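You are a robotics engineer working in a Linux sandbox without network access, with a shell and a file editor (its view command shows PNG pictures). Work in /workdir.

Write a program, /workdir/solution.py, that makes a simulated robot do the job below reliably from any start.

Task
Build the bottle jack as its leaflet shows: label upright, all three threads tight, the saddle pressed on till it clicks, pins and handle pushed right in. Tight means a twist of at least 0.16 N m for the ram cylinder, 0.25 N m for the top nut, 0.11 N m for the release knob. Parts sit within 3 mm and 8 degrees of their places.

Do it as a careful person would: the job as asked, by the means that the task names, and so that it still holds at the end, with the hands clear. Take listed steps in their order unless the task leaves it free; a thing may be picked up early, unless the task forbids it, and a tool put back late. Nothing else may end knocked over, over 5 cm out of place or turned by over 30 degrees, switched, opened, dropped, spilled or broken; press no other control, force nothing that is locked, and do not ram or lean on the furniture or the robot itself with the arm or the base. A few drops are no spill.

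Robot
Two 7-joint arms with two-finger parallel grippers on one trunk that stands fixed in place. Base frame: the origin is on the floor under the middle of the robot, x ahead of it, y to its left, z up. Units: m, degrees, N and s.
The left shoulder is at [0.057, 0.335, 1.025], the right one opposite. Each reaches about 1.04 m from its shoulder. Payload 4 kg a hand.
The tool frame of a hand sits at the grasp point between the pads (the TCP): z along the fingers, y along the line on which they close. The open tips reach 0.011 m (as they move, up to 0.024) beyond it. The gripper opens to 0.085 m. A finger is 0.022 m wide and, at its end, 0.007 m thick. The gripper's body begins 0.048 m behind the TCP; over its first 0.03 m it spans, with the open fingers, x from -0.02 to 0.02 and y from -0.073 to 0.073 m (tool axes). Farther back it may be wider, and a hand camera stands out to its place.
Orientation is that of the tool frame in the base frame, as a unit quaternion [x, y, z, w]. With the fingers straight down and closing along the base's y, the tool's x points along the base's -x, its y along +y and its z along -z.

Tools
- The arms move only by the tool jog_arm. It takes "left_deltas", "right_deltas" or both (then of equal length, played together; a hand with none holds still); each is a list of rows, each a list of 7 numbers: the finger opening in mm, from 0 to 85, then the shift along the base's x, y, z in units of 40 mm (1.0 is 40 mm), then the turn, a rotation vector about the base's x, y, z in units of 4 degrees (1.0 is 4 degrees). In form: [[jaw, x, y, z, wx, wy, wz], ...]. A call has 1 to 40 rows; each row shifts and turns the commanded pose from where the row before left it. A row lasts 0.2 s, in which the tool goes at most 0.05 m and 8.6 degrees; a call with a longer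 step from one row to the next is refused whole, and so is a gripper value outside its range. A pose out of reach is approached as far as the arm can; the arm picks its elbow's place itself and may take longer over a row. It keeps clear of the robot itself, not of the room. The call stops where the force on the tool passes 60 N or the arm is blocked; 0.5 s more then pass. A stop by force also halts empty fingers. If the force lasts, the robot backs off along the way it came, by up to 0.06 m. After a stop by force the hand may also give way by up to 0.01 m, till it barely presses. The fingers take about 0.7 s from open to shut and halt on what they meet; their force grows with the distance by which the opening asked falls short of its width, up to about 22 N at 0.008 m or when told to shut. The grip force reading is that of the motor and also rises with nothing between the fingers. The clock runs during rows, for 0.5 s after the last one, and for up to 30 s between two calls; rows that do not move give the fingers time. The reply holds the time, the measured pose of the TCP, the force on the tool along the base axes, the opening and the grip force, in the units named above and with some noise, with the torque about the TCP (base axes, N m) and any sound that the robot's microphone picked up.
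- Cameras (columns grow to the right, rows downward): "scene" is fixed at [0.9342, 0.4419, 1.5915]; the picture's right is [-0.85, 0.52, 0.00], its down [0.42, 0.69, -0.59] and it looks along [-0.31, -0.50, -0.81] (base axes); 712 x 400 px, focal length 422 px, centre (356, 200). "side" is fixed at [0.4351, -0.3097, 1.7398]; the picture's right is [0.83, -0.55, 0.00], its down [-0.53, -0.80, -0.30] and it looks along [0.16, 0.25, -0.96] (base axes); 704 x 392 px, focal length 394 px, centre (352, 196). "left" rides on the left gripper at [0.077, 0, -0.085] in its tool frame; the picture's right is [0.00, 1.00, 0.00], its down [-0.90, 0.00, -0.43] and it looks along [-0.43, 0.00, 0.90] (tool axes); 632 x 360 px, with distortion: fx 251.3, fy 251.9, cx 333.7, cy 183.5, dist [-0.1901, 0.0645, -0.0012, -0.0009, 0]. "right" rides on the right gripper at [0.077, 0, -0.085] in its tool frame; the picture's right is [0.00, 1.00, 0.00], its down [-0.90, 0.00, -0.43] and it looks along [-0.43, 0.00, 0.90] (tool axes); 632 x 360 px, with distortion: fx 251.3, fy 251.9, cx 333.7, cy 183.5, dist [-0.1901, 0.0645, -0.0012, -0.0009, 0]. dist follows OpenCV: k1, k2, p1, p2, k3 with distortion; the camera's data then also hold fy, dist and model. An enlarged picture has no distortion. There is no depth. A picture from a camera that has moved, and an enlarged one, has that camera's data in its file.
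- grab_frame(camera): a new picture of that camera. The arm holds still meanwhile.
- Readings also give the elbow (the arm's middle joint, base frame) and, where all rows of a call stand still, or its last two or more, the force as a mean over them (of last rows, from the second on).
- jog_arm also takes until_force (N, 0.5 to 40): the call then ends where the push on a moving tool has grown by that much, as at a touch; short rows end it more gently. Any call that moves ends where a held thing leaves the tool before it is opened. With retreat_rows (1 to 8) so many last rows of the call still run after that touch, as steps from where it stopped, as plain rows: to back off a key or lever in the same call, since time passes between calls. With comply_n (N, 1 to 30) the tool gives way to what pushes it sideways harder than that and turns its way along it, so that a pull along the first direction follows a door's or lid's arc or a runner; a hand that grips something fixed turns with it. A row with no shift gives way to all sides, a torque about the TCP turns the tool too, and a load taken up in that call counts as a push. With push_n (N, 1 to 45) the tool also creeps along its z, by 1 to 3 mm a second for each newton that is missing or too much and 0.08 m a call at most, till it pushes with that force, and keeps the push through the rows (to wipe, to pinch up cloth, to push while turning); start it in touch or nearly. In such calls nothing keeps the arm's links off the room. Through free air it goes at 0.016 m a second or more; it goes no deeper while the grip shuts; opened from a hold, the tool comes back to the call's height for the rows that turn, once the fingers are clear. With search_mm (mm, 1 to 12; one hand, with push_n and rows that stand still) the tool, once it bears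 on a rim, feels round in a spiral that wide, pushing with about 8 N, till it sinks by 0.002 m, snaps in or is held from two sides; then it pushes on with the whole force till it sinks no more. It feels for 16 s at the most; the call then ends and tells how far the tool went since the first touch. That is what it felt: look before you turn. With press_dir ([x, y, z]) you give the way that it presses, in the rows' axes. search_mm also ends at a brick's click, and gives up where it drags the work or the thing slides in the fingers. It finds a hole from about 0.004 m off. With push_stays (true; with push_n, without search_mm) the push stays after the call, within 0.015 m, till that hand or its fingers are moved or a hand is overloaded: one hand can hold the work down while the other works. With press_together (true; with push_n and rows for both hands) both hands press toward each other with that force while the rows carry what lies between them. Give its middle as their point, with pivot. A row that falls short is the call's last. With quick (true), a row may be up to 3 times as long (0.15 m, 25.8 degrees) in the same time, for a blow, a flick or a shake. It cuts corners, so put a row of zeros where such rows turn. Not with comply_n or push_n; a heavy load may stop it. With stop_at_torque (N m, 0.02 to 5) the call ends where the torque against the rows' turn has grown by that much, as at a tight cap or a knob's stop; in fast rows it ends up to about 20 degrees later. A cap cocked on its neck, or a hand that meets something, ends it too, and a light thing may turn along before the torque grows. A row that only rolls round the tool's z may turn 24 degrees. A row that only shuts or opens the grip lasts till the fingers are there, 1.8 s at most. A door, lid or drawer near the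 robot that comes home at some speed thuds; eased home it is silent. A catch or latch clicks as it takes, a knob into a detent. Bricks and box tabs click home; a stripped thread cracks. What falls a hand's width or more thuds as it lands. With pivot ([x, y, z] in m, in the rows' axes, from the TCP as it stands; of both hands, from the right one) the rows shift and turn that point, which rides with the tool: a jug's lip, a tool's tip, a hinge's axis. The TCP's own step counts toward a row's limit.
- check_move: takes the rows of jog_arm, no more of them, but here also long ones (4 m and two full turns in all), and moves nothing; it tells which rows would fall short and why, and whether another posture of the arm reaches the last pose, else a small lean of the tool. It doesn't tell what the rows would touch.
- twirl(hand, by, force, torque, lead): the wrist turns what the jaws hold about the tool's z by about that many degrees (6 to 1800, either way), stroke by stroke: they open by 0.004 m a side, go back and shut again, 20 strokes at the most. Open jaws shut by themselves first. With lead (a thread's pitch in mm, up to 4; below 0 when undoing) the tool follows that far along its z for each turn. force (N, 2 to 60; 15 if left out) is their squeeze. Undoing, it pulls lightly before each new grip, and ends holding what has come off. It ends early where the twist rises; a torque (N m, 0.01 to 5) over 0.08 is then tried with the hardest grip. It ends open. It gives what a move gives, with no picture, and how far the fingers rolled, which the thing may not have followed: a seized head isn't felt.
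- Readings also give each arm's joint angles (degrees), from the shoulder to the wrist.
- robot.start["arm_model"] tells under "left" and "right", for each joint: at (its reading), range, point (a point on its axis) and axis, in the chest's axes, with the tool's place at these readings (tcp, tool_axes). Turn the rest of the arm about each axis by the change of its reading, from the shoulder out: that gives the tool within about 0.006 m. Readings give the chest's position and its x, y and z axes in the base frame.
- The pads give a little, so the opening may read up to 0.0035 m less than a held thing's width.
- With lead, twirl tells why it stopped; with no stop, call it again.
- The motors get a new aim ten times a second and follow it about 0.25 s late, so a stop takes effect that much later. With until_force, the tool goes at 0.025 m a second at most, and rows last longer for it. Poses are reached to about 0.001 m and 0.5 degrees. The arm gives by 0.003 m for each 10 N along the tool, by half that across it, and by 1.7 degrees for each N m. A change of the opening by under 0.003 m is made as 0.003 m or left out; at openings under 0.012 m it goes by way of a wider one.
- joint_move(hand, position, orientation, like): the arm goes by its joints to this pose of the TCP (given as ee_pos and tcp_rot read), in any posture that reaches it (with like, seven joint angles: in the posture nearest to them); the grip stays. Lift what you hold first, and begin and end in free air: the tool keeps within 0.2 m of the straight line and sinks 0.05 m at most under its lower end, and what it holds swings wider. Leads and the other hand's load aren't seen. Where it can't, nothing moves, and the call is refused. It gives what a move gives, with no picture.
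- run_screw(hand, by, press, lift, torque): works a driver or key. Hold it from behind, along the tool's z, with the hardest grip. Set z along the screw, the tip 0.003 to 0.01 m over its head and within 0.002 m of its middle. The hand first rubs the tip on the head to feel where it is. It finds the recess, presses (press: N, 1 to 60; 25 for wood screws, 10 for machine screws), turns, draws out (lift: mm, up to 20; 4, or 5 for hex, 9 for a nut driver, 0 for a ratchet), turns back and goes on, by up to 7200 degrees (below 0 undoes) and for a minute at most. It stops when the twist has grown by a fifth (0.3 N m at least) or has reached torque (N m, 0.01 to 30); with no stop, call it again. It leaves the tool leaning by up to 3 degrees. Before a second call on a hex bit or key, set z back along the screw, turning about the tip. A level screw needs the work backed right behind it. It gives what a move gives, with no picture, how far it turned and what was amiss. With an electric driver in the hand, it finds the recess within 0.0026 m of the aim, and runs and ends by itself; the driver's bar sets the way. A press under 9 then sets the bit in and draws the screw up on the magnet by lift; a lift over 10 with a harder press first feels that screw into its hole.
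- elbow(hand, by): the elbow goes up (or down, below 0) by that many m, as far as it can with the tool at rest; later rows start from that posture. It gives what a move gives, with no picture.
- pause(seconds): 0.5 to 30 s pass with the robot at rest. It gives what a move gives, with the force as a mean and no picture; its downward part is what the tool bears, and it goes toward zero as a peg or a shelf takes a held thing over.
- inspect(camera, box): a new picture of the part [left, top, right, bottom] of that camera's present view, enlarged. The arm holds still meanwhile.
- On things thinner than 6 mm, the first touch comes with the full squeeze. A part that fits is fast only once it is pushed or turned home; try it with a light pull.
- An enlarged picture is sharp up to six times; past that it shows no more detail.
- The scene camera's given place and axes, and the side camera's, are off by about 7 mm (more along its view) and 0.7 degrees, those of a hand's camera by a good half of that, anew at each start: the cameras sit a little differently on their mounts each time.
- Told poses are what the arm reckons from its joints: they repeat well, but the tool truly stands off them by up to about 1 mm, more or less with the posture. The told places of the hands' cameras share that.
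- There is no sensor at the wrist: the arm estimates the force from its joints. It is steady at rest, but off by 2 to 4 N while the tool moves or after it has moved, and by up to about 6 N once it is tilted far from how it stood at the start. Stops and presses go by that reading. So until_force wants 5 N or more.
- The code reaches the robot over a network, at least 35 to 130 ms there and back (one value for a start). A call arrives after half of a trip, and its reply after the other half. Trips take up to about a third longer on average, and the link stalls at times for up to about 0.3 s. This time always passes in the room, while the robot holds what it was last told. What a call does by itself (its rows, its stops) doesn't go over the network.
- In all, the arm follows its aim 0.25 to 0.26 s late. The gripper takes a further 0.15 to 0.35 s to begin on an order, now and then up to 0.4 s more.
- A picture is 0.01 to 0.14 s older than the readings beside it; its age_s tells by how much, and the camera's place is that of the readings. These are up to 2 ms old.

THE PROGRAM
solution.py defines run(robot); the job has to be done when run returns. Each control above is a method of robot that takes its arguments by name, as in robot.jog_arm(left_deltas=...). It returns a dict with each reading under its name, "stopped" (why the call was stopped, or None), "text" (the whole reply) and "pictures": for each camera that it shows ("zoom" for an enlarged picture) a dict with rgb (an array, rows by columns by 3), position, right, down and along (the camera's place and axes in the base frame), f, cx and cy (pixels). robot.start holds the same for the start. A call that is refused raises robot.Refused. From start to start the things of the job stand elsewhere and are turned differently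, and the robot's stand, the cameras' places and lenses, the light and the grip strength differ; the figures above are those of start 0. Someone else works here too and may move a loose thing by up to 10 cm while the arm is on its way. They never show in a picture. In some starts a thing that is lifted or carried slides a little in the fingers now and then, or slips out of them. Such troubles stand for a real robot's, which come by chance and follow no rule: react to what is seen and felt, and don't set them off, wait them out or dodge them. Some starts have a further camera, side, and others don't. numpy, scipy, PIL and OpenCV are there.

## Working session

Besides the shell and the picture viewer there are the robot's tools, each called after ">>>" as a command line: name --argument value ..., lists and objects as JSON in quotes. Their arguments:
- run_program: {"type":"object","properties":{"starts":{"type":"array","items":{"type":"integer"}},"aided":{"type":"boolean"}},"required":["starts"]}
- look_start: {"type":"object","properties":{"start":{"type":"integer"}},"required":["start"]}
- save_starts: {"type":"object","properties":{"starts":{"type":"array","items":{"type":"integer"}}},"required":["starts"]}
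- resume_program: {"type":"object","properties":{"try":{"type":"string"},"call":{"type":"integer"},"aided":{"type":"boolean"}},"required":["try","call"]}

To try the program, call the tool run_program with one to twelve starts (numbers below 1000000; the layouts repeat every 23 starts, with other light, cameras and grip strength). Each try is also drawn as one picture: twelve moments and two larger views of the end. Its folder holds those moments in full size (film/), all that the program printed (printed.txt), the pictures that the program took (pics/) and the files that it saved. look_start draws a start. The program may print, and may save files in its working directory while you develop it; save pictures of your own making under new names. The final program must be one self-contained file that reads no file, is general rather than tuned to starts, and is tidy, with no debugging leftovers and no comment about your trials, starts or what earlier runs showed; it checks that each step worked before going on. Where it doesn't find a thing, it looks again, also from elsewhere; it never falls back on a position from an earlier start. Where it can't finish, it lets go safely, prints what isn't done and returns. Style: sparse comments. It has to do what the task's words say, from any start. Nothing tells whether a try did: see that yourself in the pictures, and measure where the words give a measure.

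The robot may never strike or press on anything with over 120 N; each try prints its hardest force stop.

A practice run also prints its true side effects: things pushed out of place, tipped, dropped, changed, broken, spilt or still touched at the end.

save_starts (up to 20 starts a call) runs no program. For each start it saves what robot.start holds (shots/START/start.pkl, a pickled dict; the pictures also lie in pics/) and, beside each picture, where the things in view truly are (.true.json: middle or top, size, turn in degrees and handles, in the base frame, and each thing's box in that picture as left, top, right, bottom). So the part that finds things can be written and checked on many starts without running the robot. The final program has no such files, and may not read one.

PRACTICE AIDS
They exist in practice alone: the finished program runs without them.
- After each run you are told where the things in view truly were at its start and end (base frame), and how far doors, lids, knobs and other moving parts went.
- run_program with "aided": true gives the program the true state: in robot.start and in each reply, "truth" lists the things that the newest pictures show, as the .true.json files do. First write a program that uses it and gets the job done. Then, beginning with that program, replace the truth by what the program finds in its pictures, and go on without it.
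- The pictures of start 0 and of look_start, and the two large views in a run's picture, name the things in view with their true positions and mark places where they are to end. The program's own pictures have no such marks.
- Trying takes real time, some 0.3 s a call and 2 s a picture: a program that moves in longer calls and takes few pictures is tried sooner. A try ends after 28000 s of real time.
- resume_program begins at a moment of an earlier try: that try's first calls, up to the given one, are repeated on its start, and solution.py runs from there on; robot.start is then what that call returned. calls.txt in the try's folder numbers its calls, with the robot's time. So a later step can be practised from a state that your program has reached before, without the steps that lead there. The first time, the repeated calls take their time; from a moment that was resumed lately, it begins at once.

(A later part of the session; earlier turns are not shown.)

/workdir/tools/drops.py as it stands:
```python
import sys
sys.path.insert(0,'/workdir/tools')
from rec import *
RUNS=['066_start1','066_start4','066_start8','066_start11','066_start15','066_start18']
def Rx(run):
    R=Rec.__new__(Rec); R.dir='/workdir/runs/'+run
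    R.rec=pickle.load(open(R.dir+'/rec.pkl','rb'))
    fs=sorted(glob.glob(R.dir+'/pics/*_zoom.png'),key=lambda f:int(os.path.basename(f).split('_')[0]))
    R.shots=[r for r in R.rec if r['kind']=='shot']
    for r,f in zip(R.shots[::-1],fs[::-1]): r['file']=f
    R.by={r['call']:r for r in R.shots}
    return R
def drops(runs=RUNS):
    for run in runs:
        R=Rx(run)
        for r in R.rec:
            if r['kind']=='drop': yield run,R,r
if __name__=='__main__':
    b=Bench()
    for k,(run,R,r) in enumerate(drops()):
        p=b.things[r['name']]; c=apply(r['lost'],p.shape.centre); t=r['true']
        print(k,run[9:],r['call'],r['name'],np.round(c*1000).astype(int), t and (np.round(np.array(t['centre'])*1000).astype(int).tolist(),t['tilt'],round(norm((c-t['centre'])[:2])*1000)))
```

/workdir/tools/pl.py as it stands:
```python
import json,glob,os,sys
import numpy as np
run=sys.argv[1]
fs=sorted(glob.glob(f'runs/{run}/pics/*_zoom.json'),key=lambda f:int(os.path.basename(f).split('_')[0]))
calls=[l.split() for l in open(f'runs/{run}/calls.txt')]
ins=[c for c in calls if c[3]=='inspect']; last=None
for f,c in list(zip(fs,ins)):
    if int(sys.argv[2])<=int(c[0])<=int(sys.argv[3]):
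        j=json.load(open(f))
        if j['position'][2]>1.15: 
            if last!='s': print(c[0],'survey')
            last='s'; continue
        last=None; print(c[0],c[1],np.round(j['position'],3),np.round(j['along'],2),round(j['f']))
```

```bash
cd /workdir && cat src/20_vision.py src/90_dev.py; cat tools/mk.sh exp/chaos.py exp/drop.py
```

```text
# ---------------------------------------------------------------- pictures

GREY, BLACK, RED, YELLOW, TAN, BLUE = range(6)


def direction(normals):
    return np.round(np.arctan2(normals[:, 1], normals[:, 0]) * 12 / np.pi).astype(int) % 12


def camera_pose(picture):
    return frame(picture["position"], picture["down"], picture["along"])


class View:
    """An undistorted picture with its camera's pose and the solids that stand in its way."""

    def __init__(self, picture, T, screens=(), white=None):
        self.rgb, self.white = picture["rgb"], white
        self.f, self.centre = picture["f"], np.array([picture["cx"], picture["cy"]]) - 0.5
        self.T, self.screens = T, list(screens)
        self.size = np.array(self.rgb.shape[1::-1])
        self.blank = np.zeros(self.rgb.shape[:2], bool)
        self.levels, self.stacks, self.masks = {}, {}, {}

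    @property
    def eye(self):
        return self.T[:3, 3]

    def project(self, points):
        c = (points - self.eye) @ self.T[:3, :3]
        depth = np.maximum(c[..., 2], 0.01)
        return c[..., :2] / depth[..., None] * self.f + self.centre, depth

    def inside(self, uv, border=3):
        column, row = np.clip(uv, 0, self.size - 1).astype(int).T
        return ((uv > border) & (uv < self.size - 1 - border)).all(-1) & ~self.blank[row, column]

    def colours(self, points):
        uv = self.project(points)[0].astype(np.float32).reshape(len(points), -1, 2)
        rgb = cv2.remap(self.rgb, uv, None, cv2.INTER_LINEAR, borderMode=cv2.BORDER_REPLICATE)
        return rgb.reshape(points.shape).astype(float)

    def tints(self, colours, black=0.75):
        r, g, b = np.moveaxis((colours + 10.0) / self.white, -1, 0)
        signs = {RED: r > 1.6 * g, YELLOW: g > 1.58 * b, TAN: r > 1.45 * b, BLUE: b > 1.35 * r, BLACK: g < black}
        return np.select(list(signs.values()), list(signs), GREY)

    def tinted(self, thing, T, others, black=0.75):
        """For each point that shows of the thing at T, whether it has one of the thing's colours."""
        skin, own = apply(T, thing.skin), [] if thing.soft else thing.shape.placed(T)
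        shows = self.inside(self.project(skin)[0]) & ~hidden(skin, self.eye, own + self.screens + others)
        return list(np.isin(self.tints(self.colours(skin[shows]), black), thing.tints)) if shows.any() else []

    def neutral(self):
        pixels = self.rgb[::4, ::4][~self.blank[::4, ::4]] + 10.0
        order = np.argsort(pixels[:, 0] / pixels[:, 2])
        return np.median(pixels[order[len(order) // 10:len(order) // 3]], axis=0)

    def slopes(self, level):
        """Slopes of log brightness in each colour at half size per level, in units of the picture's grain."""
        if level not in self.levels:
            image = self.rgb.astype(np.float32)
            for _ in range(level):
                image = cv2.pyrDown(image)
            image = np.log(cv2.GaussianBlur(image, (0, 0), 0.6 if level else 1.0) + 30)
            gx, gy = (cv2.Sobel(image, cv2.CV_32F, k, 1 - k, scale=0.125) for k in (1, 0))
            grain = max(np.percentile(np.sqrt((gx * gx + gy * gy).sum(2)), 35), 0.003)
            self.levels[level] = gx / grain, gy / grain
        return self.levels[level]

    def keep_shared(self, other):
        """Drops the edges that another picture of the same size does not have in the same place."""
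        for level in range(4):
            own, theirs = np.array(self.slopes(level)), np.array(other.slopes(level))
            weaker = (own ** 2).sum((0, 3), keepdims=True) < (theirs ** 2).sum((0, 3), keepdims=True)
            self.levels[level] = np.where(weaker, own, theirs)

    def unseen(self, level):
        return np.pad(self.blank[::2 ** level, ::2 ** level], 1, constant_values=True)

    def outlines(self, level):
        """For each of twelve directions, how much an edge stands out near each pixel."""
        if level not in self.stacks:
            gx, gy = self.slopes(level)
            xx, xy, yy = (gx * gx).sum(2), (gx * gy).sum(2), (gy * gy).sum(2)
            layers = []
            for a in np.radians(np.arange(0, 180, 15)):
                across = np.maximum(xx * np.cos(a) ** 2 + xy * np.sin(2 * a) + yy * np.sin(a) ** 2, 0)
                clean = np.maximum(np.sqrt(across) - 1.5 * np.sqrt(np.maximum(xx + yy - across, 0)), 0) ** 2
                near = cv2.dilate((clean / (clean + 9)).astype(np.float32), np.ones((3, 3)))
                layers.append(np.pad(near - 0.7 * cv2.GaussianBlur(near, (0, 0), 6), 1))
            self.stacks[level] = np.where(self.unseen(level), np.float32(0.15), layers)
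        return self.stacks[level]

    def patches(self, tints, level):
        """Where one of these colours is near, on the same grid as the outlines."""
        if (tints, level) not in self.masks:
            mask = np.isin(self.tints(self.rgb), tints).astype(np.float32)
            for _ in range(level):
                mask = cv2.pyrDown(mask)
            self.masks[tints, level] = np.maximum(np.pad(cv2.dilate(mask, np.ones((3, 3))), 1), self.unseen(level))[None]
        return self.masks[tints, level]

    def claim(self, shape, T, others):
        """Takes the edges of a known thing out of the search for the others."""
        uv, normal, _, _, inside = self.lay(T, shape.seen(T, self.eye, others))
        stack = self.outlines(1)
        layers, (columns, rows) = direction(normal[inside]), np.round(uv[inside] / 2).astype(int).T + 1
        for k, i, j in product((-1, 0, 1), range(-2, 3), range(-2, 3)):
            stack[(layers + k) % 12, rows + i, columns + j] = 0

    def lay(self, T, edges):
        """Where the edges fall in the picture: points, normals, depths and weights, and which fall inside."""
        at = apply(T, edges.at)
        uv, depth = self.project(at)
        tangent = self.project(at + edges.along @ T[:3, :3].T * 1e-4)[0] - uv
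        foreshortening = np.minimum(np.linalg.norm(tangent, axis=1) * depth / self.f / 1e-4, 1)
        normal = unit(tangent)[:, ::-1] * (1, -1)
        return uv, normal, depth, edges.weight * foreshortening, self.inside(uv) & (depth > 0.02)

    def search(self, uv, normal, spread):
        """The offset along each normal to the edge that the picture shows near it, and how sure that is."""
        level = int(np.clip(np.log2(max(spread, 1) / 1.8), 0, 3))
        scale = 2 ** level
        spread = max(spread / scale, 1.1)
        steps = np.arange(-int(2.5 * spread) - 2, int(2.5 * spread) + 3)
        line = uv[:, None] / scale + normal[:, None] * steps[:, None]
        tangent = (normal[:, ::-1] * (1, -1))[:, None]
        gx, gy = (sum(cv2.remap(g, (line + k * tangent).astype(np.float32), None, cv2.INTER_LINEAR)
                      for k in (-1.5, 0, 1.5)) / 3 for g in self.slopes(level))
        nx, ny = normal[:, None, None, 0], normal[:, None, None, 1]
        across = np.linalg.norm(gx * nx + gy * ny, axis=2)
        lengthwise = np.linalg.norm(gy * nx - gx * ny, axis=2)[:, 1:-1]
        a, b, c = across[:, :-2], across[:, 1:-1], across[:, 2:]
        offset = steps[1:-1] + np.clip(0.5 * (c - a) / np.maximum(2 * b - a - c, 1e-6), -0.5, 0.5)
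        clean = np.maximum(b - 1.5 * lengthwise, 0) * (b >= a) * (b > c)
        strength = clean ** 2 / (clean ** 2 + 9)
        near = strength * np.exp(-0.5 * (offset / spread) ** 2)
        pull = near * np.sqrt(clean)
        return scale * (pull * offset).sum(1) / (pull.sum(1) + 1e-9), near.max(1)


Fit = namedtuple("Fit", "T score length")
COARSE = (4, 2.5, 1.5, 0.8, 0.45, 0.3)
FINE = (1.5, 0.8, 0.45, 0.3)


def match(view, T, edges, spread):
    """For each edge sample: how a small motion of the shape shifts it, how far off it is, its weight and sureness.
    The last column of the motion is a swelling of the whole outline."""
    uv, normal, depth, weight, inside = view.lay(T, edges)
    if inside.sum() < 4:
        return np.zeros((0, 7)), np.zeros(0), np.zeros(0), np.zeros(0)
    uv, normal, depth, weight, at = (a[inside] for a in (uv, normal, depth, weight, edges.at))
    offset, sure = view.search(uv, normal, spread * view.f / np.median(depth))
    pull = np.c_[normal, -(normal * (uv - view.centre)).sum(1) / view.f] @ view.T[:3, :3].T @ T[:3, :3]
    swell = (normal * (uv - uv.mean(0))).sum(1)
    return np.c_[pull, np.cross(at, pull), unit(swell) * len(swell) ** 0.5], offset * depth / view.f, weight, sure


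def solve(measure, T, give, spreads, swell=0.25):
    """Moves T, held to its start by give, till the matches that measure(T, spread) lists agree.
    The outline may look swell mm too large or small, so its size says little about its distance."""
    start, spring = T, give @ adjoint(T)
    stiffness = block_diag(spring.T @ spring, (swell * MM) ** -2)
    for spread in np.repeat(spreads, 3) * MM:
        J, off, weight, sure = map(np.concatenate, zip(*measure(T, spread)))
        w = weight * sure / (6 * MM * spread ** 2)
        H = J.T @ (J * w[:, None]) + stiffness
        T = T @ from_twist(np.linalg.solve(H, J.T @ (w * off) - stiffness[:, :6] @ twist_of(inv(start) @ T))[:6])
    overall, floor = weight @ sure / (weight.sum() + 5 * MM), np.eye(3) * (0.02 * weight.sum() + MM)
    found, expected = (J[:, :3].T @ (J[:, :3] * w[:, None]) for w in (weight * sure, weight))
    weakest = np.linalg.eigvals(np.linalg.solve(expected + floor, found + overall * floor)).real.min()
    return Fit(T, float(overall + weakest) / 2, float(weight.sum()))


def fit(shape, T, views, give, others=(), spreads=COARSE):
    shown = {}

    def measure(T, spread):
        if spread not in shown:
            shown[spread] = [shape.seen(T, v.eye, [*v.screens, *others], 600) for v in views]
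        return [match(v, T, edges, spread) for v, edges in zip(views, shown[spread])]
    return solve(measure, T, give, spreads)


def mosaic(views, low, high, level, pixel=0.8 * MM):
    """Joins pictures taken from one spot into one that looks straight down on the area from low to high."""
    eye = views[0].eye
    grid = np.stack(np.meshgrid(np.arange(high[1], low[1], -pixel), np.arange(high[0], low[0], -pixel)), -1)
    points = np.dstack([grid[..., ::-1], np.full(grid.shape[:2], level)]).astype(np.float32)
    total, weights = np.zeros(points.shape, np.float32), np.zeros(points.shape[:2], np.float32)
    for view in views:
        uv = view.project(points)[0].astype(np.float32)
        weight = np.clip(np.minimum(uv, view.size - 1 - uv).min(2), 0, 40) ** 2 * view.f ** 2
        total += cv2.remap(view.rgb, uv, None, cv2.INTER_LINEAR) * weight[..., None]
        weights += weight
    picture = {"rgb": (total / np.maximum(weights, 1e-9)[..., None]).astype(np.uint8), "f": (eye[2] - level) / pixel,
               "cx": (high[1] - eye[1]) / pixel + 0.5, "cy": (high[0] - eye[0]) / pixel + 0.5}
    view = View(picture, frame(eye, -X, -Z), views[0].screens)
    screened = hidden(points.reshape(-1, 3), eye, view.screens).reshape(weights.shape)
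    view.blank = cv2.dilate((screened | (weights == 0)).astype(np.uint8), np.ones((11, 11))) > 0
    return view


def vote(thing, T, view, xs, ys, level):
    """How well the edges and colours of a mosaic bear out the thing at T, shifted by each of xs and each of ys."""
    def gather(stack, layers, uv, depth):
        cells = (np.round((uv[:, [k]] - np.outer(view.f / depth, steps)) / 2 ** level) + 1 for k, steps in ((1, xs), (0, ys)))
        rows, columns = (np.clip(cell, 0, size - 1).astype(int) for cell, size in zip(cells, stack.shape[1:]))
        return stack.take(((layers * stack.shape[1] + rows) * stack.shape[2])[:, :, None] + columns[:, None])

    uv, normal, depth, weight, _ = view.lay(T, thing.shape.seen(T, view.eye, count=72))
    edges = np.tensordot(weight / (weight.sum() + 1e-9), gather(view.outlines(level), direction(normal)[:, None], uv, depth), 1)
    skin = view.project(apply(T, thing.skin[::len(thing.skin) // 16 + 1]))
    return edges * np.minimum(0.3 + gather(view.patches(thing.tints, level), 0, *skin).mean(0), 1)


def hunt(thing, rests, views, low, high, lifts=(0,)):
    """Yields the likeliest poses of the thing between low and high first.
    Each rest is a pose, which may lie higher or lower by the lifts, and how far to turn it."""
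    shape, level = thing.shape, 2 if thing.shape.radius > 0.1 else 1
    step, found, best = 1.2 * MM * 2 ** level, [], []
    cells = np.ceil((np.array(high) - low) / (0.35 if level == 2 else 0.19)).astype(int)
    xs, ys = (np.array_split(np.arange(a, b, step), n) for a, b, n in zip(low, high, cells))

    def lifted(votes, eye, height, lift):
        nearer = 1 - lift / (eye[2] - height)
        rows, columns = (np.round(((v - e) / nearer + e - v[0]) / step).astype(int) for v, e in zip((x, y), eye))
        return votes.take(rows, 0, mode="clip").take(columns, 1, mode="clip")

    for rest, span in rests:
        width, height = np.linalg.norm(apply(rest, shape.hull)[:, :2], axis=1).max(), apply(rest, shape.centre)[2]
        for yaw in np.linspace(0, span, int(np.radians(span) * width / (2 * step)) + 1, endpoint=False):
            for x, y in product(xs, ys):
                T = shift(x.mean(), y.mean()) @ turn(Z, yaw) @ rest
                maps = [vote(thing, T, view, x - x.mean(), y - y.mean(), level) for view in views]
                votes = np.array([sum(lifted(m, view.eye, height, lift) for m, view in zip(maps, views)) for lift in lifts])
                for _ in range(2):
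                    k, i, j = np.unravel_index(votes.argmax(), votes.shape)
                    found.append((votes[k, i, j], shift(x[i] - x.mean(), y[j] - y.mean(), lifts[k]) @ T))
                    votes[:, max(i - 5, 0):i + 6, max(j - 5, 0):j + 6] = -1
    for _, T in sorted(found, key=lambda f: -f[0])[:600]:
        if all(norm(apply(T - B, shape.centre)) > 12 * MM or apart(T, B)[1] > 20 for B in best):
            best.append(T)
            yield T


# ---------------------------------------------------------------- DEV ONLY
import pickle, time, traceback
exec_truth = None
class Dev:
    truth = {}; calls = 0; clock = 0; rec = []; t0 = time.time(); log = None; troubles = []
def say(*a):
    Dev.log = Dev.log or open("log.txt", "w")
    print(f"{Dev.calls:4d} {Dev.clock:5.0f}", *a, file=Dev.log, flush=True)
class Spy:
    def __init__(s, r): s.r = r; s.start = r.start; s.Refused = r.Refused
    def __getattr__(s, n):
        f = getattr(s.r, n)
        def g(**k):
            out = f(**k); Dev.calls += 1; Dev.clock = out.get("clock", Dev.clock)
            tr = out.get("truth")
            if tr is not None and n == "inspect": Dev.now = tr["things"] if isinstance(tr, dict) else tr
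            heard = re.findall(r"heard[^\n]*", out["text"])
            if "out of reach" in out["text"] or "short" in out["text"]: say("  SHORT", n, re.findall(r"[^\n]*(?:out of reach|short)[^\n]{0,200}", out["text"]))
            if n == "twirl": say("  twirl", re.findall(r"rolled: \S+|stopped: [^\n]{0,70}", out["text"]), np.round(out[k["hand"] + "_ee_pos"], 4), out[k["hand"] + "_ft_torque"])
            elif out["stopped"] or heard: say("  ", n, re.sub(r"the force on the tool changed by as much as was asked", "touch", out["stopped"] or "")[:90], heard, [out.get(h + "_contact_force") for h in ("left", "right") if h + "_deltas" in k])
            return out
        return g
Dev.now = []; Dev.limit = 6
def err(thing, T):
    c = apply(T, thing.shape.centre); ts = [t for t in Dev.now if t["name"] == NAMES.get(thing.name, thing.name)]
    if not ts: return ""
    t = min(ts, key=lambda t: norm(c - t["centre"])); return f"e{np.round((c - t['centre']) * 1000, 1)} y{t['yaw']:.0f} t{t['tilt']}"
def v3(v): return str(np.round(np.array(v) * 1000, 1))
def wrapm(cls, name):
    def deco(g):
        f = getattr(cls, name); setattr(cls, name, lambda *a, **k: g(f, *a, **k))
    return deco
_fit = fit; Dev.fits = []
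def fit(shape, T, views, give, others=(), spreads=COARSE):
    f = _fit(shape, T, views, give, others, spreads); Dev.fits.append(f); return f
def scores():
    s = [round(float(f.score), 2) for f in Dev.fits]; Dev.fits = []; return f"s{s[0]}/{max(s)}x{len(s)}" if s else ""
def keep(kind, **k): Dev.rec.append(dict(kind=kind, call=Dev.calls, truth=Dev.now, **k))
def state(b): return {n: (t.T, t.fitted) for n, t in b.things.items()}
@wrapm(Arm, "enlarge")
def _(f, arm, *a):
    v = f(arm, *a); Dev.rec.append(dict(kind="shot", call=Dev.calls, truth=Dev.now, f=v.f, centre=v.centre, T=v.T, tool=arm.T, opening=arm.opening, white=v.white, arm=arm.name)); return v
@wrapm(Arm, "overlook")
def _(f, arm, *a):
    v = f(arm, *a); keep("mosaic", png=cv2.imencode(".png", v.rgb)[1], blank=np.packbits(v.blank), f=v.f, centre=v.centre, T=v.T, tool=arm.T, white=v.white); return v
@wrapm(Arm, "calibrate")
def _(f, arm):
    ok = f(arm); d = inv(MOUNT) @ arm.mount; say("calibrate", arm.name, ok, v3(pos(d)), np.degrees(rotvec(d)).round(2)); return ok
@wrapm(Bench, "appraise")
def _(f, b, thing, T, views, spreads, *a, **k):
    r = f(b, thing, T, views, spreads, *a, **k); Dev.app.append((len(spreads), float(r.score))); return r
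Dev.app = []
@wrapm(Bench, "identify")
def _(f, b, thing, cands, *a):
    Dev.app = []; ok = f(b, thing, cands, *a); Dev.fits = []
    say(" identify", thing.name, round(ok, 2), "askew" * (len(a) > 4), "rough", sorted([round(s, 2) for n, s in Dev.app if n == 3], reverse=True)[:4], "zoom", [round(s, 2) for n, s in Dev.app if n == 4], (v3(thing.centre) + f" yaw {yaw_of(thing.T):.0f} t{angle(thing.T[:3, 2], Z):.0f} " + err(thing, thing.T)) if ok else ""); return ok
@wrapm(Bench, "survey")
def _(f, b, arms, due, *a):
    t = time.time(); keep("survey", state=state(b), due=due.name); f(b, arms, due, *a); say(f"survey {time.time() - t:.0f}s missing", [t.name for t in b.things.values() if t.T is None])
@wrapm(Bench, "spot")
def _(f, b, arm, thing):
    T = thing.T; Dev.fits = []; keep("spot", state=state(b), name=thing.name)
    try: f(b, arm, thing)
    finally: say(" spot", thing.name, scores(), "" if thing.T is None else "moved " + v3(thing.centre - apply(T, thing.shape.centre)) + " " + err(thing, thing.T))
@wrapm(Bench, "spot_base")
def _(f, b, arm, *a):
    T = b.base.T; Dev.fits = []; keep("base", state=state(b))
    try: f(b, arm, *a)
    finally: say("  base", scores(), "moved", v3(pos(b.base.T) - pos(T)), f"yaw {yaw_of(b.base.T):.1f}", err(b.base, b.base.T))
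@wrapm(Bench, "spot_load")
def _(f, b, arm, view):
    H = arm.held; Dev.fits = []; keep("load", state=state(b), name=arm.load.name, held=H); ok = f(b, arm, view); p = arm.load
    say("  load", p.name, ok, scores(), "slid", v3(apply(arm.held - H, p.shape.centre)), np.degrees(rotvec(arm.held @ inv(H))).round(1), err(p, arm.T @ arm.held)); return ok
@wrapm(Bench, "spot_place")
def _(f, b, arm):
    P = f(b, arm)
    if P is not None: d = inv(b.base.T @ arm.load.goal) @ P; say("  place", scores(), v3(pos(P) - pos(b.base.T @ arm.load.goal)), np.degrees(rotvec(d)).round(1))
    return P
@wrapm(Bench, "height")
def _(f, b, part, arm, around, *a):
    Dev.fits = []; keep("height", state=state(b), name=part.name, around=around); h = f(b, part, arm, around, *a); say(" height", part.name, h and round(h, 1), scores(), err(part, part.T)); return h
@wrapm(Job, "plan")
def _(f, job, part):
    t = time.time(); m = f(job, part); tl = lambda T: round(angle(T[:3, 2], -Z))
    say(f"PLAN {part.name} {'to goal' if m.end.target is not None else 'to stop ' + v3(pos(m.end.T))} {m.pick.arm.name} tilt {tl(m.pick.tool)}/{tl(m.place.tool)} w{m.pick.hold.width} cost {m.total:.1f} {time.time() - t:.0f}s"); return m
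@wrapm(Job, "squeeze")
def _(f, job, arm, part, hold):
    Dev.grips = []
    try: f(job, arm, part, hold)
    finally: say("  squeeze", Dev.grips, "F", arm.force, "off", v3(pos(inv(arm.T) @ arm.aim)))
Dev.grips = []
@wrapm(Arm, "grip")
def _(f, arm, o):
    f(arm, o); Dev.grips.append((round(float(o), 1), round(arm.opening, 1), arm.squeeze))
RESUME = None
ARM = ("mount", "white", "jaw", "held", "hold", "engaged")
def dump(job, part):
    b = job.bench; s = Dev.start
    d = dict(start={k: s[k] for k in ("arm_model", "chest position", "chest axes")}, lens={a.name: {**a.lens, "rgb": a.lens["rgb"].shape} for a in job.arms},
             arms=[{k: getattr(a, k) for k in ("mount", "white", "jaw", "aim")} for a in job.arms], origin=b.origin, surveys=job.surveys, part=part.name, call=Dev.calls,
             things={n: {k: v for k, v in vars(t).items() if k in ("T", "fitted", "misses", "either_end", "offered", "doubted", "askew", "last")} for n, t in b.things.items()})
    pickle.dump(d, open(f"state_{Dev.calls}.pkl", "wb"))
@wrapm(Job, "install")
def _(f, job, part):
    if Dev.skip and Dev.skip != part.name: return
    Dev.skip = None; say("INSTALL", part.name); f(job, part); Dev.done.append(part.name)
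@wrapm(Job, "plan")
def _(f, job, part):
    dump(job, part); return f(job, part)
@wrapm(Job, "finish")
def _(f, job, part):
    dump(job, part); say(" finish"); return f(job, part)
@wrapm(Job, "survey")
def _(f, job, part):
    dump(job, part); return f(job, part)
Dev.skip = None; Dev.done = []
def make(robot):
    spy = Spy(robot)
    if not RESUME: Dev.start = spy.start; return Job(spy)
    import base64; d = pickle.loads(base64.b64decode(RESUME)); Dev.skip, Dev.calls = d["part"], d["call"]
    Dev.start = spy.start = {**robot.start, **d["start"], "pictures": {n: {**l, "rgb": np.zeros(l["rgb"], np.uint8)} for n, l in d["lens"].items()}}
    job = Job(spy); job.prepare = lambda: None; job.surveys, job.bench.origin = d["surveys"], d["origin"]
    for a, v in zip(job.arms, d["arms"]): vars(a).update(v)
    for n, v in d["things"].items(): vars(job.bench.things[n]).update(v)
    return job
EXPERIMENT = None
@wrapm(Job, "let_go")
def _(f, job, arm):
    p = arm.load; L = inv(job.bench.base.T @ p.goal) @ arm.T @ arm.held; say("  let go at", v3(pos(L)), "F", arm.force); f(job, arm)
@wrapm(Arm, "glide")
def _(f, arm, legs, *a):
    ok = f(arm, legs, *a)
    if len(legs) == 5 and not ok and arm.load: say("   stuck at", v3(pos(inv(Dev.job.bench.base.T @ arm.load.goal) @ arm.T @ arm.held)), "entry", arm.load.entry)
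    return ok
@wrapm(Job, "__init__")
def _(f, job, robot): Dev.job = job; f(job, robot)
@wrapm(Arm, "bear")
def _(f, arm, way, force, *k):
    a = arm.T; trace = []; mv = arm.move; F0 = arm.force
    def move(*x): r = mv(*x); trace.append(f"{np.round((pos(arm.T) - pos(a)) * 1000, 1).tolist()}{np.round(arm.force - F0).astype(int).tolist()}".replace(", ", " ")); return r
    arm.move = move
    try: return f(arm, way, force, *k)
    finally: del arm.move; say("  bear", force, np.round(k, 1), len(trace), "click" * arm.clicked, *trace[::-1][:2][::-1]); say("   trace", *trace)
@wrapm(Job, "press")
def _(f, job, part, *a):
    r = f(job, part, *a); say(" press", part.name, a[1], round(r[1], 1)); return r
_label = label_pose
def label_pose(T, views, others):
    r = _label(T, views, others); say("  label", round(yaw_of(r[0])), r[0][2, 2] > 0, r[1]); return r
_print = print
def print(*a, **k):
    if "file" not in k:
        say("!!", *a); Dev.troubles.append(a); _print(Dev.calls, *a)
        if len(Dev.troubles) == Dev.limit: raise KeyboardInterrupt
        return
    _print(*a, **k)
def run(robot):
    np.set_printoptions(suppress=True, linewidth=200)
    try: (EXPERIMENT or Job.run)(make(robot))
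    except KeyboardInterrupt: pass
    except Exception: _print(traceback.format_exc()[-250:]); say(traceback.format_exc())
    pickle.dump(Dev.rec, open("rec.pkl", "wb")); _print(f"done {len(Dev.done)} calls {Dev.calls} clock {Dev.clock:.0f} real {time.time() - Dev.t0:.0f}")
# usage: mk.sh [state.pkl|-] [experiment.py]
cd /workdir; (cat src/[0-8]*.py; head -1 tools/truthmap.py; cat src/90_dev.py
if [ -n "$1" ] && [ "$1" != "-" ]; then echo "RESUME = '$(base64 -w0 $1)'"; fi
if [ -n "$2" ]; then cat $2; fi) > solution.py; python3 -m py_compile solution.py && wc -l solution.py
Dev.limit = 22; Dev.chaos = None
@wrapm(Job, "travel")
def _(f, job, arm, postures, T):
    if Dev.chaos is None:
        Dev.rng = np.random.default_rng(int(abs(job.arms[0].mount[0, 3]) * 1e8) % 100000)
        Dev.chaos = set(Dev.rng.choice([p.name for p in job.bench.parts], 5, replace=False))
    if not arm.load or arm.load.name not in Dev.chaos: return f(job, arm, postures, T)
    Dev.chaos.remove(arm.load.name); job.park(arm.partner); rng = Dev.rng
    path = [arm.q, *find_route(arm, postures, job.bench.obstacles() + arm.partner.bulk(arm.partner.q))]
    qs = np.concatenate([np.linspace(p, q, int(np.abs(p - q).max() / 3) + 2) for p, q in zip(path, path[1:])])
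    k = int(rng.uniform(0, 1) ** 1.5 * (len(qs) - 3))
    for q in path[1:]:
        if np.abs(qs - q).max(1).argmin() < k: arm.swing(q)
    if k: arm.swing(qs[k])
    way = unit(pos(arm.linkage.forward(qs[min(k + 2, len(qs) - 1)])[0][0]) - pos(arm.T)) * rng.uniform(0.1, 0.4); way[2] = max(way[2], 0)
    part, lost = arm.load, arm.T @ arm.held; arm.load = None; arm.jaw = min(arm.opening + 14, 85)
    arm.jog([np.r_[way, 0, 0, 0]] * 3, None); part.vanish(lost); say("CHAOS", part.name, v3(part.last))
    raise Trouble("chaos")
def EXPERIMENT(job):
    b = job.bench; job.prepare(); job.survey(b.parts[0])
    rng = np.random.default_rng(int(abs(job.arms[0].mount[0, 3]) * 1e8) % 100000)
    b.hunt_for = lambda *a: False
    small = [b.things[n] for n in ("post pin", "plunger pin", "lever", "plunger", "release knob", "saddle", "wiper ring", "O-ring", "top nut", "handle")]
    big = [b.things[n] for n in ("ram", "ram cylinder", "oil tank")]
    for part in [*rng.permutation(small), *rng.permutation(big)]:
        if part.T is None: continue
        try:
            move = job.plan(part)
            if not job.take(part, move.start, move.pick): continue
            arm = move.pick.arm
            path = [arm.q, *find_route(arm, move.place.postures[:, -1], b.obstacles() + arm.partner.bulk(arm.partner.q))]
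            qs = np.concatenate([np.linspace(p, q, int(np.abs(p - q).max() / 3) + 2) for p, q in zip(path, path[1:])])
            k = int(rng.uniform(0, 0.8) ** 1.5 * (len(qs) - 3))
            for q in path[1:]:
                j = np.abs(qs - q).max(1).argmin()
                if j < k: arm.swing(q)
            if k: arm.swing(qs[k])
            way = unit(pos(arm.linkage.forward(qs[k + 2])[0][0]) - pos(arm.T)) * rng.uniform(0.1, 0.4); way[2] = max(way[2], 0)
            lost = arm.T @ arm.held; arm.load = None; arm.jaw = min(arm.opening + 14, 85)
            arm.jog([np.r_[way, 0, 0, 0]] * 4, None); arm.move(mm(z=30) @ arm.aim)
        except Trouble as t:
            say("!!", t)
            with suppress(Trouble): job.recover()
            continue
        x, y, z = LOOKOUTS[job.surveys % 2]; job.surveys += 1
        for arm in sorted(job.arms, key=lambda arm: arm.side * arm.T[1, 3]):
            T = upright((x, y * arm.side, z), X); job.swing(arm, arm.linkage.easiest(T), T); arm.grip(85)
        before = state(b); c0 = Dev.calls; seen = []
        en = Arm.enlarge
        def enl(a, box):
            v = en(a, box); seen.extend(Dev.now); return v
        Arm.enlarge = enl; mos = [arm.overlook(LOW, HIGH) for arm in job.arms]; Arm.enlarge = en
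        seen = list({(t["name"], tuple(t["centre"])): t for t in seen}.values())
        known = [p.centre for p in b.parts if p.T is not None and p.shape is part.shape] + Dev.gone.get(part.shape, [])
        ts = [t for t in seen if t["name"] == NAMES.get(part.name, part.name) and all(norm(k - t["centre"]) > 0.004 for k in known)]
        keep("drop", name=part.name, lost=lost, state=before, seen=seen, true=ts[0] if ts else None)
        if ts:
            c = np.array(ts[0]["centre"]); Dev.gone.setdefault(part.shape, []).append(c)
            for arm in job.arms: arm.shoot(c + np.r_[np.eye(3), -np.eye(3)] * part.shape.radius * 1.1, 6)
        say("DROP", part.name, v3(apply(lost, part.shape.centre)), ts and (ts[0]["centre"], ts[0]["tilt"]))
        for p in b.parts:
            if p.T is not None and not b.stays(p, mos) and not b.identify(p, [p.T], mos, job.arms, LIKELY): p.T = None
Dev.gone = {}
```

```bash
cd /workdir && cat tools/rndplan.py tools/dropplan.py tools/replan.py tools/fk.sh; ls tools runs | head -150
```

```text
import sys,time
sys.path.insert(0,'/workdir/tools')
from dropplan import *
def case(seed):
    rng=np.random.default_rng(seed); run=RUNS[rng.integers(6)]
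    calls=sorted(int(f.split('_')[-1][:-4]) for f in glob.glob(f'runs/{run}/state_*.pkl'))
    F,job,_=load(run,calls[1]); b=job.bench; p=b.parts[seed%13]
    if any(t.T is None for t in b.things.values()): return None
    for f in b.fixtures: f.T=levelled(f.T)
    if job.beyond_reach(b.base.T)>0: b.base.T=shift(-job.beyond_reach(b.base.T)-0.003)@b.base.T
    for q in b.parts[:b.parts.index(p)]: q.T=b.base.T@q.goal; q.fitted=True
    a,g=p.centre,pos(b.base.T@p.goal)
    for _ in range(500):
        c=a+(g-a)*rng.uniform()**1.5+rng.normal(0,0.04,3); rest=p.rests[rng.integers(len(p.rests))][0]
        if p.shape is LEVER and abs(rest[2,1])>.5: continue
        T=shift(c[0],c[1],b.level(c))@turn(Z,rng.uniform(0,360))@rest
        if b.gap(p,mm(z=.6)@T)>0.3*MM and c[0]>0.36 and (b.level(c)<0.75 or not (abs(b.base.solids[0].local(c))<b.base.solids[0].size)[:2].all()): p.T=T; return F,job,p
if __name__=='__main__':
    for seed in range(*map(int,sys.argv[1:])):
        m=case(seed)
        if not m: continue
        F,job,p=m; t0=time.time(); b=job.bench
        try: m=job.plan(p); out=f"{'goal' if m.end.target is not None else 'stop'} {m.total:.1f}"
        except Trouble as t:
            s=job.starts(p)[0].best(job.arms); out='NO PLAN '+('(pick ok)' if s.cost<np.inf else '')
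        print(f"{seed} {p.name} {out} {np.round(p.centre*1000).astype(int)} t{angle(p.T[:3,2],Z):.0f} gap {clearance(apply(p.T,p.shape.hull),[x for x in b.obstacles(p) if x.high[2]>b.level(p.centre)+.004],.05).min()*1000:.0f} {time.time()-t0:.0f}s",flush=True)
import sys,time
sys.path.insert(0,'/workdir/tools')
from drops import *
from replan import load
def mk(k,D):
    run,R,r=D[k]; T,askew=pickle.load(open(f'/tmp/dt/{k}.pkl','rb'))
    if T is None: return None
    calls=sorted(int(f.split('_')[-1][:-4]) for f in glob.glob(f'runs/{run}/state_*.pkl'))
    F,job,_=load(run,calls[1]); b=job.bench; p=b.things[r['name']]
    if norm(apply(T,p.shape.centre)-r['true']['centre'])>0.01: return None
    for f in b.fixtures: f.T=levelled(f.T)
    if job.beyond_reach(b.base.T)>0: b.base.T=shift(-job.beyond_reach(b.base.T)-0.003)@b.base.T
    for q in b.parts[:b.parts.index(p)]: q.T=b.base.T@q.goal; q.fitted=True
    p.T,p.askew=T,askew
    return F,job,p
if __name__=='__main__':
    D=list(drops())
    for k in map(int,sys.argv[1:]):
        if not D[k][2]['true']: continue
        m=mk(k,D)
        if not m: continue
        F,job,p=m; t0=time.time(); tl=lambda T: round(angle(T[:3,2],-Z))
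        try:
            m=job.plan(p); out=f"{'goal' if m.end.target is not None else 'stop'} {m.total:.1f}"
        except Trouble as t: out='NO PLAN'
        print(f"{k} {p.name}{'*'*p.askew} {out} {time.time()-t0:.0f}s",flush=True)
import sys; sys.path.insert(0,'tools')
from fake import *
def load(run,call):
    d=pickle.load(open(f'runs/{run}/state_{call}.pkl','rb')); R=Fake(0); R.start.update(d['start']); job=R.job=Job(R); R.width=0
    job.bench.origin=d['origin']
    for n,v in d['things'].items(): vars(job.bench.things[n]).update(v)
    for a,v in zip(job.arms,d['arms']):
        vars(a).update(v); P,s=a.linkage.postures([a.aim]); a.q=P[s.argmin(),0]; a.T=a.aim; R.set(a,a.T,a.q)
    return R,job,job.bench.things[d['part']]
if __name__=='__main__':
    np.set_printoptions(suppress=True,linewidth=200)
    R,job,part=load(sys.argv[1],int(sys.argv[2])); m=job.plan(part); arm=m.pick.arm
    Bench.spot=lambda *a:None; R.width=m.pick.hold.width
    jm=R.joint_move
    def j(hand,position,orientation,like):
        if hand==arm.name: print(np.round(like),np.round(position,3),np.round(Rotation.from_quat(orientation).as_matrix()[:,2],2),np.round(Rotation.from_quat(orientation).as_matrix()[:,0],2))
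        return jm(hand,position,orientation,like)
    R.joint_move=j; job.take(part,m.start,m.pick); print('taken',arm.q.round(),pos(arm.T).round(3)); job.travel(arm,m.place.postures[:,-1],m.place.look); print(arm.linkage.range.T)
export OMP_NUM_THREADS=1 OPENBLAS_NUM_THREADS=1
(timeout 560 python3 tools/fake.py $1 > /tmp/f1 2>&1 &  timeout 560 python3 tools/fake.py $2 >/tmp/f2 2>&1; wait); cat /tmp/f1 /tmp/f2 | grep -v "^Not done\|^   *[~^]" | uniq -c | cut -c6-${3:-330}
runs:
002_start0
003_start0
004_start0
005_start0
006_start15
007_start14
008_start14
009_start14
010_start14
011_start14
012_start14
013_start14
014_start14
015_start14
016_start0
017_start0
018_start0
019_start14
020_start14
021_start14
022_start14
023_start14
024_start14
025_start14
026_start14
027_start14
028_start14
029_start14
030_start14
031_start14
032_start14
033_start14
034_start14
035_start14
036_start14
037_start14
038_start14
039_start14
040_start14
041_start14
042_start14
043_start14
044_start14
045_start0
045_start14
046_start0
047_start4
048_start11
048_start4
048_start8
049_start8
050_start11
050_start4
050_start8
051_start8
052_start8
053_start8
054_start8
055_start8
056_start0
056_start1
056_start11
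056_start14
056_start8
057_start0
057_start1
057_start11
057_start14
057_start20
057_start3
057_start8
058_start8
059_start8
060_start3
061_start8
062_start10
062_start12
062_start2
062_start21
062_start22
062_start3
062_start5
062_start6
062_start7
062_start9
063_start8
064_start1
064_start10
064_start11
064_start12
064_start14
064_start3
064_start8
064_start9
065_start12
065_start13
065_start2
065_start21
065_start22
065_start3
065_start5
065_start6
065_start7
065_start9
066_start1
066_start11
066_start15
066_start18
066_start4
066_start8
067_start25
067_start28
067_start29
067_start30
067_start35
067_start39
067_start40
067_start42
067_start44
067_start45
068_start0
069_start46
069_start47
069_start48
069_start49
069_start50
069_start51
069_start52
069_start53
069_start54
069_start55
069_start56
069_start57
070_start58
070_start59
070_start60
070_start61
070_start62
070_start63
070_start64
070_start65
070_start66
070_start67
070_start68
070_start79
071_start100
071_start101
071_start102
071_start103
```

```bash
cd /workdir && export OMP_NUM_THREADS=1 OPENBLAS_NUM_THREADS=1; ls runs/071_start109 runs/071_start109/film | head -40; cat runs/071_start109/printed.txt; cat tools/fake.py; cat tools/plain.py
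```

```text
runs/071_start109:
calls.txt
film
film.png
pics
printed.txt
solution.py

runs/071_start109/film:
00_0s.png
01_64s.png
02_98s.png
03_168s.png
04_241s.png
05_340s.png
06_520s.png
07_736s.png
08_975s.png
09_1217s.png
10_1424s.png
11_1614s.png
lever: the lever is no longer in the fingers
post pin: the post pin is no longer in the fingers
post pin: there is no way to take the post pin to its place
post pin: there is no way to take the post pin to its place
post pin: there is no way to take the post pin to its place
post pin: there is no way to take the post pin to its place
post pin: there is no way to take the post pin to its place
post pin: there is no way to take the post pin to its place
post pin: there is no way to take the post pin to its place
Stopped because the post pin could not be fitted. Not done: post pin, plunger pin, handle
import os,sys,json,time,traceback; sys.path.insert(0,'tools')
from dev import *
exec(open('tools/truthmap.py').read())
class Fake:
    class Refused(Exception): pass
    def __init__(s,k):
        s.start=pickle.load(open(f'shots/{k}/start.pkl','rb')); s.r=dict(s.start); s.r['text']=''; s.time=0; s.calls=0
    def set(s,a,T,q,text=''):
        n=a.name; s.r.update({f'{n}_ee_pos':pos(T),f'{n}_tcp_rot':Rotation.from_matrix(T[:3,:3]).as_quat(),f'{n}_joint angles':q,'text':text,'stopped':None}); s.calls+=1; return s.r
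    def arm(s,n): return s.job.arms[n=='right']
    def jog_arm(s,left_deltas=None,right_deltas=None,until_force=None,**k):
        a=s.arm('left' if left_deltas else 'right'); T=a.aim.copy(); q=a.q; rows=left_deltas or right_deltas; assert len(rows)<=40
        for r in rows:
            assert norm(r[1:4])*.04<=.05 and norm(r[4:])*4<=8.6
            p=pos(T)+np.array(r[1:4])*.04; T=from_twist(np.r_[0,0,0,np.radians(np.array(r[4:])*4)])@T; T[:3,3]=p
            for _ in range(4):
                (t,),(P,),(A,)=a.linkage.forward(q); J=np.r_[np.cross(A,pos(t)-P).T,0.15*A.T]
                q=q+np.degrees(J.T@np.linalg.solve(J@J.T+1e-4*np.eye(6),np.r_[pos(T)-pos(t),0.15*rotvec(T[:3,:3]@t[:3,:3].T)]))
            if a.linkage.reach(T)>0.733: print('   !reach',round(a.linkage.reach(T),3))
        if (np.abs(q)>np.abs(a.linkage.range).max(1)).any(): print('   !limit',q.round())
        s.time+=0.5+0.2*len(rows); jaw=rows[-1][0]
        s.r[f'{a.name}_opening']=(jaw if jaw else s.width)*MM
        return s.set(a,T,q,'heard: snap')
    def joint_move(s,hand,position,orientation,like):
        a=s.arm(hand); T=shift(position); T[:3,:3]=Rotation.from_quat(orientation).as_matrix(); s.time+=1+np.abs(like-a.q).max()/20
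        return s.set(a,T,np.array(like))
    def twirl(s,hand,**k):
        a=s.arm(hand); return s.set(a,a.T,a.q,'fingers rolled: 500 torque asked for')
def go(k):
    R=Fake(k); job=R.job=Job(R); b=job.bench; R.width=0
    tr=list({(t['name'],tuple(t['centre'])):t for f in glob.glob(f'shots/{k}/pics/*.true.json') for t in json.load(open(f))['things']}.values())
    TP=true_poses(tr,b.things)
    if 'base' not in TP: TP['base']=shift(*{0:(0.689,-0.04),1:(0.589,-0.09),2:(0.589,0.01),3:(0.589,0.01)}.get(k,(0.639,-0.04)),0.74)@mm(10,34)
    def survey(self,arms,due,needed):
        if self.origin is None:
            for n,T in TP.items(): self.things[n].T=T
            self.origin=self.base.T; c=self.things['ram cylinder']; c.lay=c.T is not None and abs(c.T[2,2])<.5
    def height(self,part,arms,around):
        P=self.base.T@part.goal; part.T=frame(pos(P),part.T[:3,1],P[:3,2]); return 0.
    Bench.survey=survey; Job.prepare=lambda s:[a.move(mm(z=1120-a.T[2,3]/MM)@a.aim,30) for a in s.arms]; Bench.spot=lambda *a:None; Bench.spot_base=lambda *a:None; Bench.spot_load=lambda *a:True
    Bench.spot_place=lambda self,arm:self.base.T@arm.load.goal; Bench.height=height
    Arm.calibrate=lambda s:True; Arm.shoot=lambda *a:None; Arm.shoot_load=lambda a,way:(a.move(shift(way)@a.aim,8),a.move(shift(-way)@a.aim,8)); Job.settle_tank=lambda s,p:[s.travel(a,a.linkage.easiest(T),T) for a in s.arms for h in [unit(X-0.6*a.side*Y)] for T in [upright(p.centre+0.16*(Z-h),h)@turn(Y,-25)]]
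    out=[]; plan,approach=Job.plan,Job.approach
    def tl(T): return round(angle(T[:3,2],-Z))
    def p(self,part):
        t=time.time(); m=plan(self,part)
        out.append(f"{part.name.split()[-1][:4]}{'' if m.end.target is not None else '>'} {m.pick.arm.name[0]}{tl(m.pick.tool)}/{tl(m.place.tool)} {m.total:.1f}"+(f"[{time.time()-t:.0f}s]" if time.time()-t>2 else '')); return m
    def ap(self,st): R.width=st.hold.width; approach(self,st)
    class J(Job): plan=p; approach=ap
    job.__class__=J
    ins=Job.insert
    def insert(self,arm,site,stance):
        part=arm.load
        if part.shape is CYLINDER and not (os.environ.get('FLIP') and part.either_end and b.things['ram cylinder'].lay):
            g=arm.glide
            def glide(legs,touch=10):
                if len(legs)==5: legs=[(mm(z=4.5)@T,s) for T,s in legs]
                return g(legs,touch)
            arm.glide=glide; ins(self,arm,site,stance); del arm.glide
        else: ins(self,arm,site,stance)
    J.insert=insert
    t=time.time(); job.run(); print(k,f'cpu {time.time()-t:.0f}s robot {R.time:.0f}s calls {R.calls} drag',((pos(b.base.T)-pos(b.origin))*1000).round()[:2],'|'.join(out),flush=True)
if __name__=='__main__':
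    for k in map(int,sys.argv[1:]): go(k)
import sys,json,os; sys.path.insert(0,'/workdir/tools')
from drops import *
def pview(run,call,opening=None):
    fs=sorted(glob.glob(f'/workdir/runs/{run}/pics/*_zoom.png'),key=lambda f:int(os.path.basename(f).split('_')[0]))
    ins=[int(c.split()[0]) for c in open(f'/workdir/runs/{run}/calls.txt') if c.split()[3]=='inspect']
    f=dict(zip(ins[::-1],fs[::-1]))[call]; j=json.load(open(f[:-3]+'json')); j['rgb']=np.array(Image.open(f).convert('RGB'))
    T=camera_pose(j); tool=T@inv(MOUNT); scr=[]
    if opening: pads,body=gripper(opening); scr=[s.moved(tool) for s in pads+body[:-3]]
    v=View(j,T,scr); v.tool=tool; v.white=v.neutral(); return v
```

```bash
cd /workdir && export OMP_NUM_THREADS=1 OPENBLAS_NUM_THREADS=1; (timeout 560 python3 tools/rndplan.py 0 65 > /tmp/r1 2>&1 & timeout 560 python3 tools/rndplan.py 65 130 > /tmp/r2 2>&1; wait); cat /tmp/r1 /tmp/r2 | awk '{print}' | grep -c . ; grep -h "NO PLAN" /tmp/r1 /tmp/r2
```

```text
130
8 plunger NO PLAN  [ 614 -228  749] t87 gap 8 2s
25 handle NO PLAN  [ 679 -197  749] t89 gap 26 0s
35 lever NO PLAN  [519 -97 751] t90 gap 7 6s
```

```bash
cd /workdir && tail -30 runs/071_start109/calls.txt | cut -c1-160; python3 tools/pl.py 071_start109 0 9999 | tail -12
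```

```text
799 1556.1 s inspect
800 1556.1 s inspect
801 1556.2 s inspect
802 1556.3 s inspect
803 1556.3 s inspect
804 1558.7 s inspect
805 1558.8 s inspect
806 1558.8 s inspect
807 1558.9 s inspect
808 1559.0 s inspect
809 1559.0 s inspect
810 1559.1 s inspect
811 1559.1 s inspect
812 1559.2 s inspect
813 1562.2 s inspect
814 1562.3 s inspect
815 1576.4 s joint_move
816 1579.1 s joint_move
817 1582.0 s joint_move
818 1584.9 s joint_move
819 1587.8 s joint_move
820 1590.6 s joint_move
821 1593.4 s joint_move
822 1596.3 s joint_move
823 1599.2 s joint_move
824 1602.2 s joint_move
825 1605.1 s joint_move
826 1608.1 s joint_move
827 1611.0 s joint_move
828 1613.9 s joint_move
549 1255.5 [ 0.546 -0.368  0.855] [ 0.13  0.81 -0.57] 565
561 1279.0 [ 0.493 -0.059  0.936] [-0.    0.57 -0.82] 444
563 1280.1 [ 0.493 -0.06   0.921] [-0.    0.57 -0.82] 444
575 1303.5 [ 0.447 -0.009  0.93 ] [ 0.34  0.   -0.94] 712
587 1325.7 [ 0.623 -0.209  0.894] [-0.    0.94 -0.33] 607
589 1326.8 [ 0.623 -0.21   0.878] [-0.    0.94 -0.33] 607
590 1326.9 [ 0.623 -0.21   0.878] [-0.    0.94 -0.33] 392
591 1328.0 [ 0.623 -0.21   0.878] [-0.    0.94 -0.33] 1118
595 1336.8 [ 0.651 -0.238  0.874] [-0.01  0.94 -0.34] 458
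596 1337.1 [ 0.651 -0.238  0.873] [-0.01  0.94 -0.34] 740
601 1345.6 [ 0.521 -0.239  0.919] [-0.42 -0.08 -0.9 ] 897
621 survey
```

View /workdir/runs/071_start109/film/11_1614s.png

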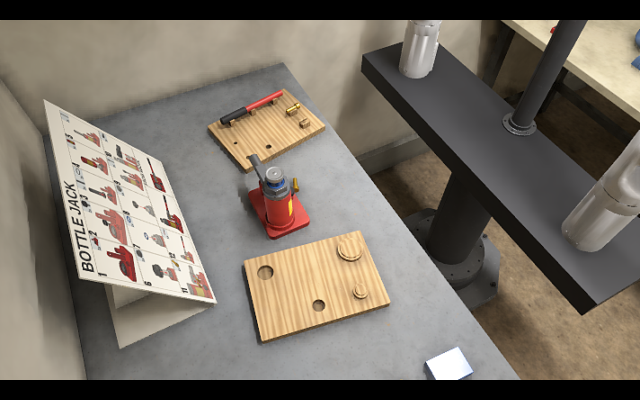

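```bash
cd /workdir && python3 tools/ps.py 071_start109 813 814 && cat tools/ps.py
```

```text
import sys,glob,os
from PIL import Image,ImageDraw
run=sys.argv[1]; ims=[]
fs=sorted(glob.glob(f'/workdir/runs/{run}/pics/*_zoom.png'),key=lambda f:int(os.path.basename(f).split('_')[0]))
ins=[int(c.split()[0]) for c in open(f'/workdir/runs/{run}/calls.txt') if c.split()[3]=='inspect']
by=dict(zip(ins[::-1],fs[::-1]))
for c in map(int,sys.argv[2:]):
    c=min(by,key=lambda k:abs(k-c)); im=Image.open(by[c]).convert('RGB').rotate(180); ImageDraw.Draw(im).text((3,3),str(c),fill=(255,255,0)); ims.append(im)
nc=min(3,len(ims)); w,h=ims[0].size; W=Image.new('RGB',(w*nc,h*((len(ims)+nc-1)//nc)))
for j,im in enumerate(ims): W.paste(im,((j%nc)*w,(j//nc)*h))
W.save('/tmp/m.png')
```

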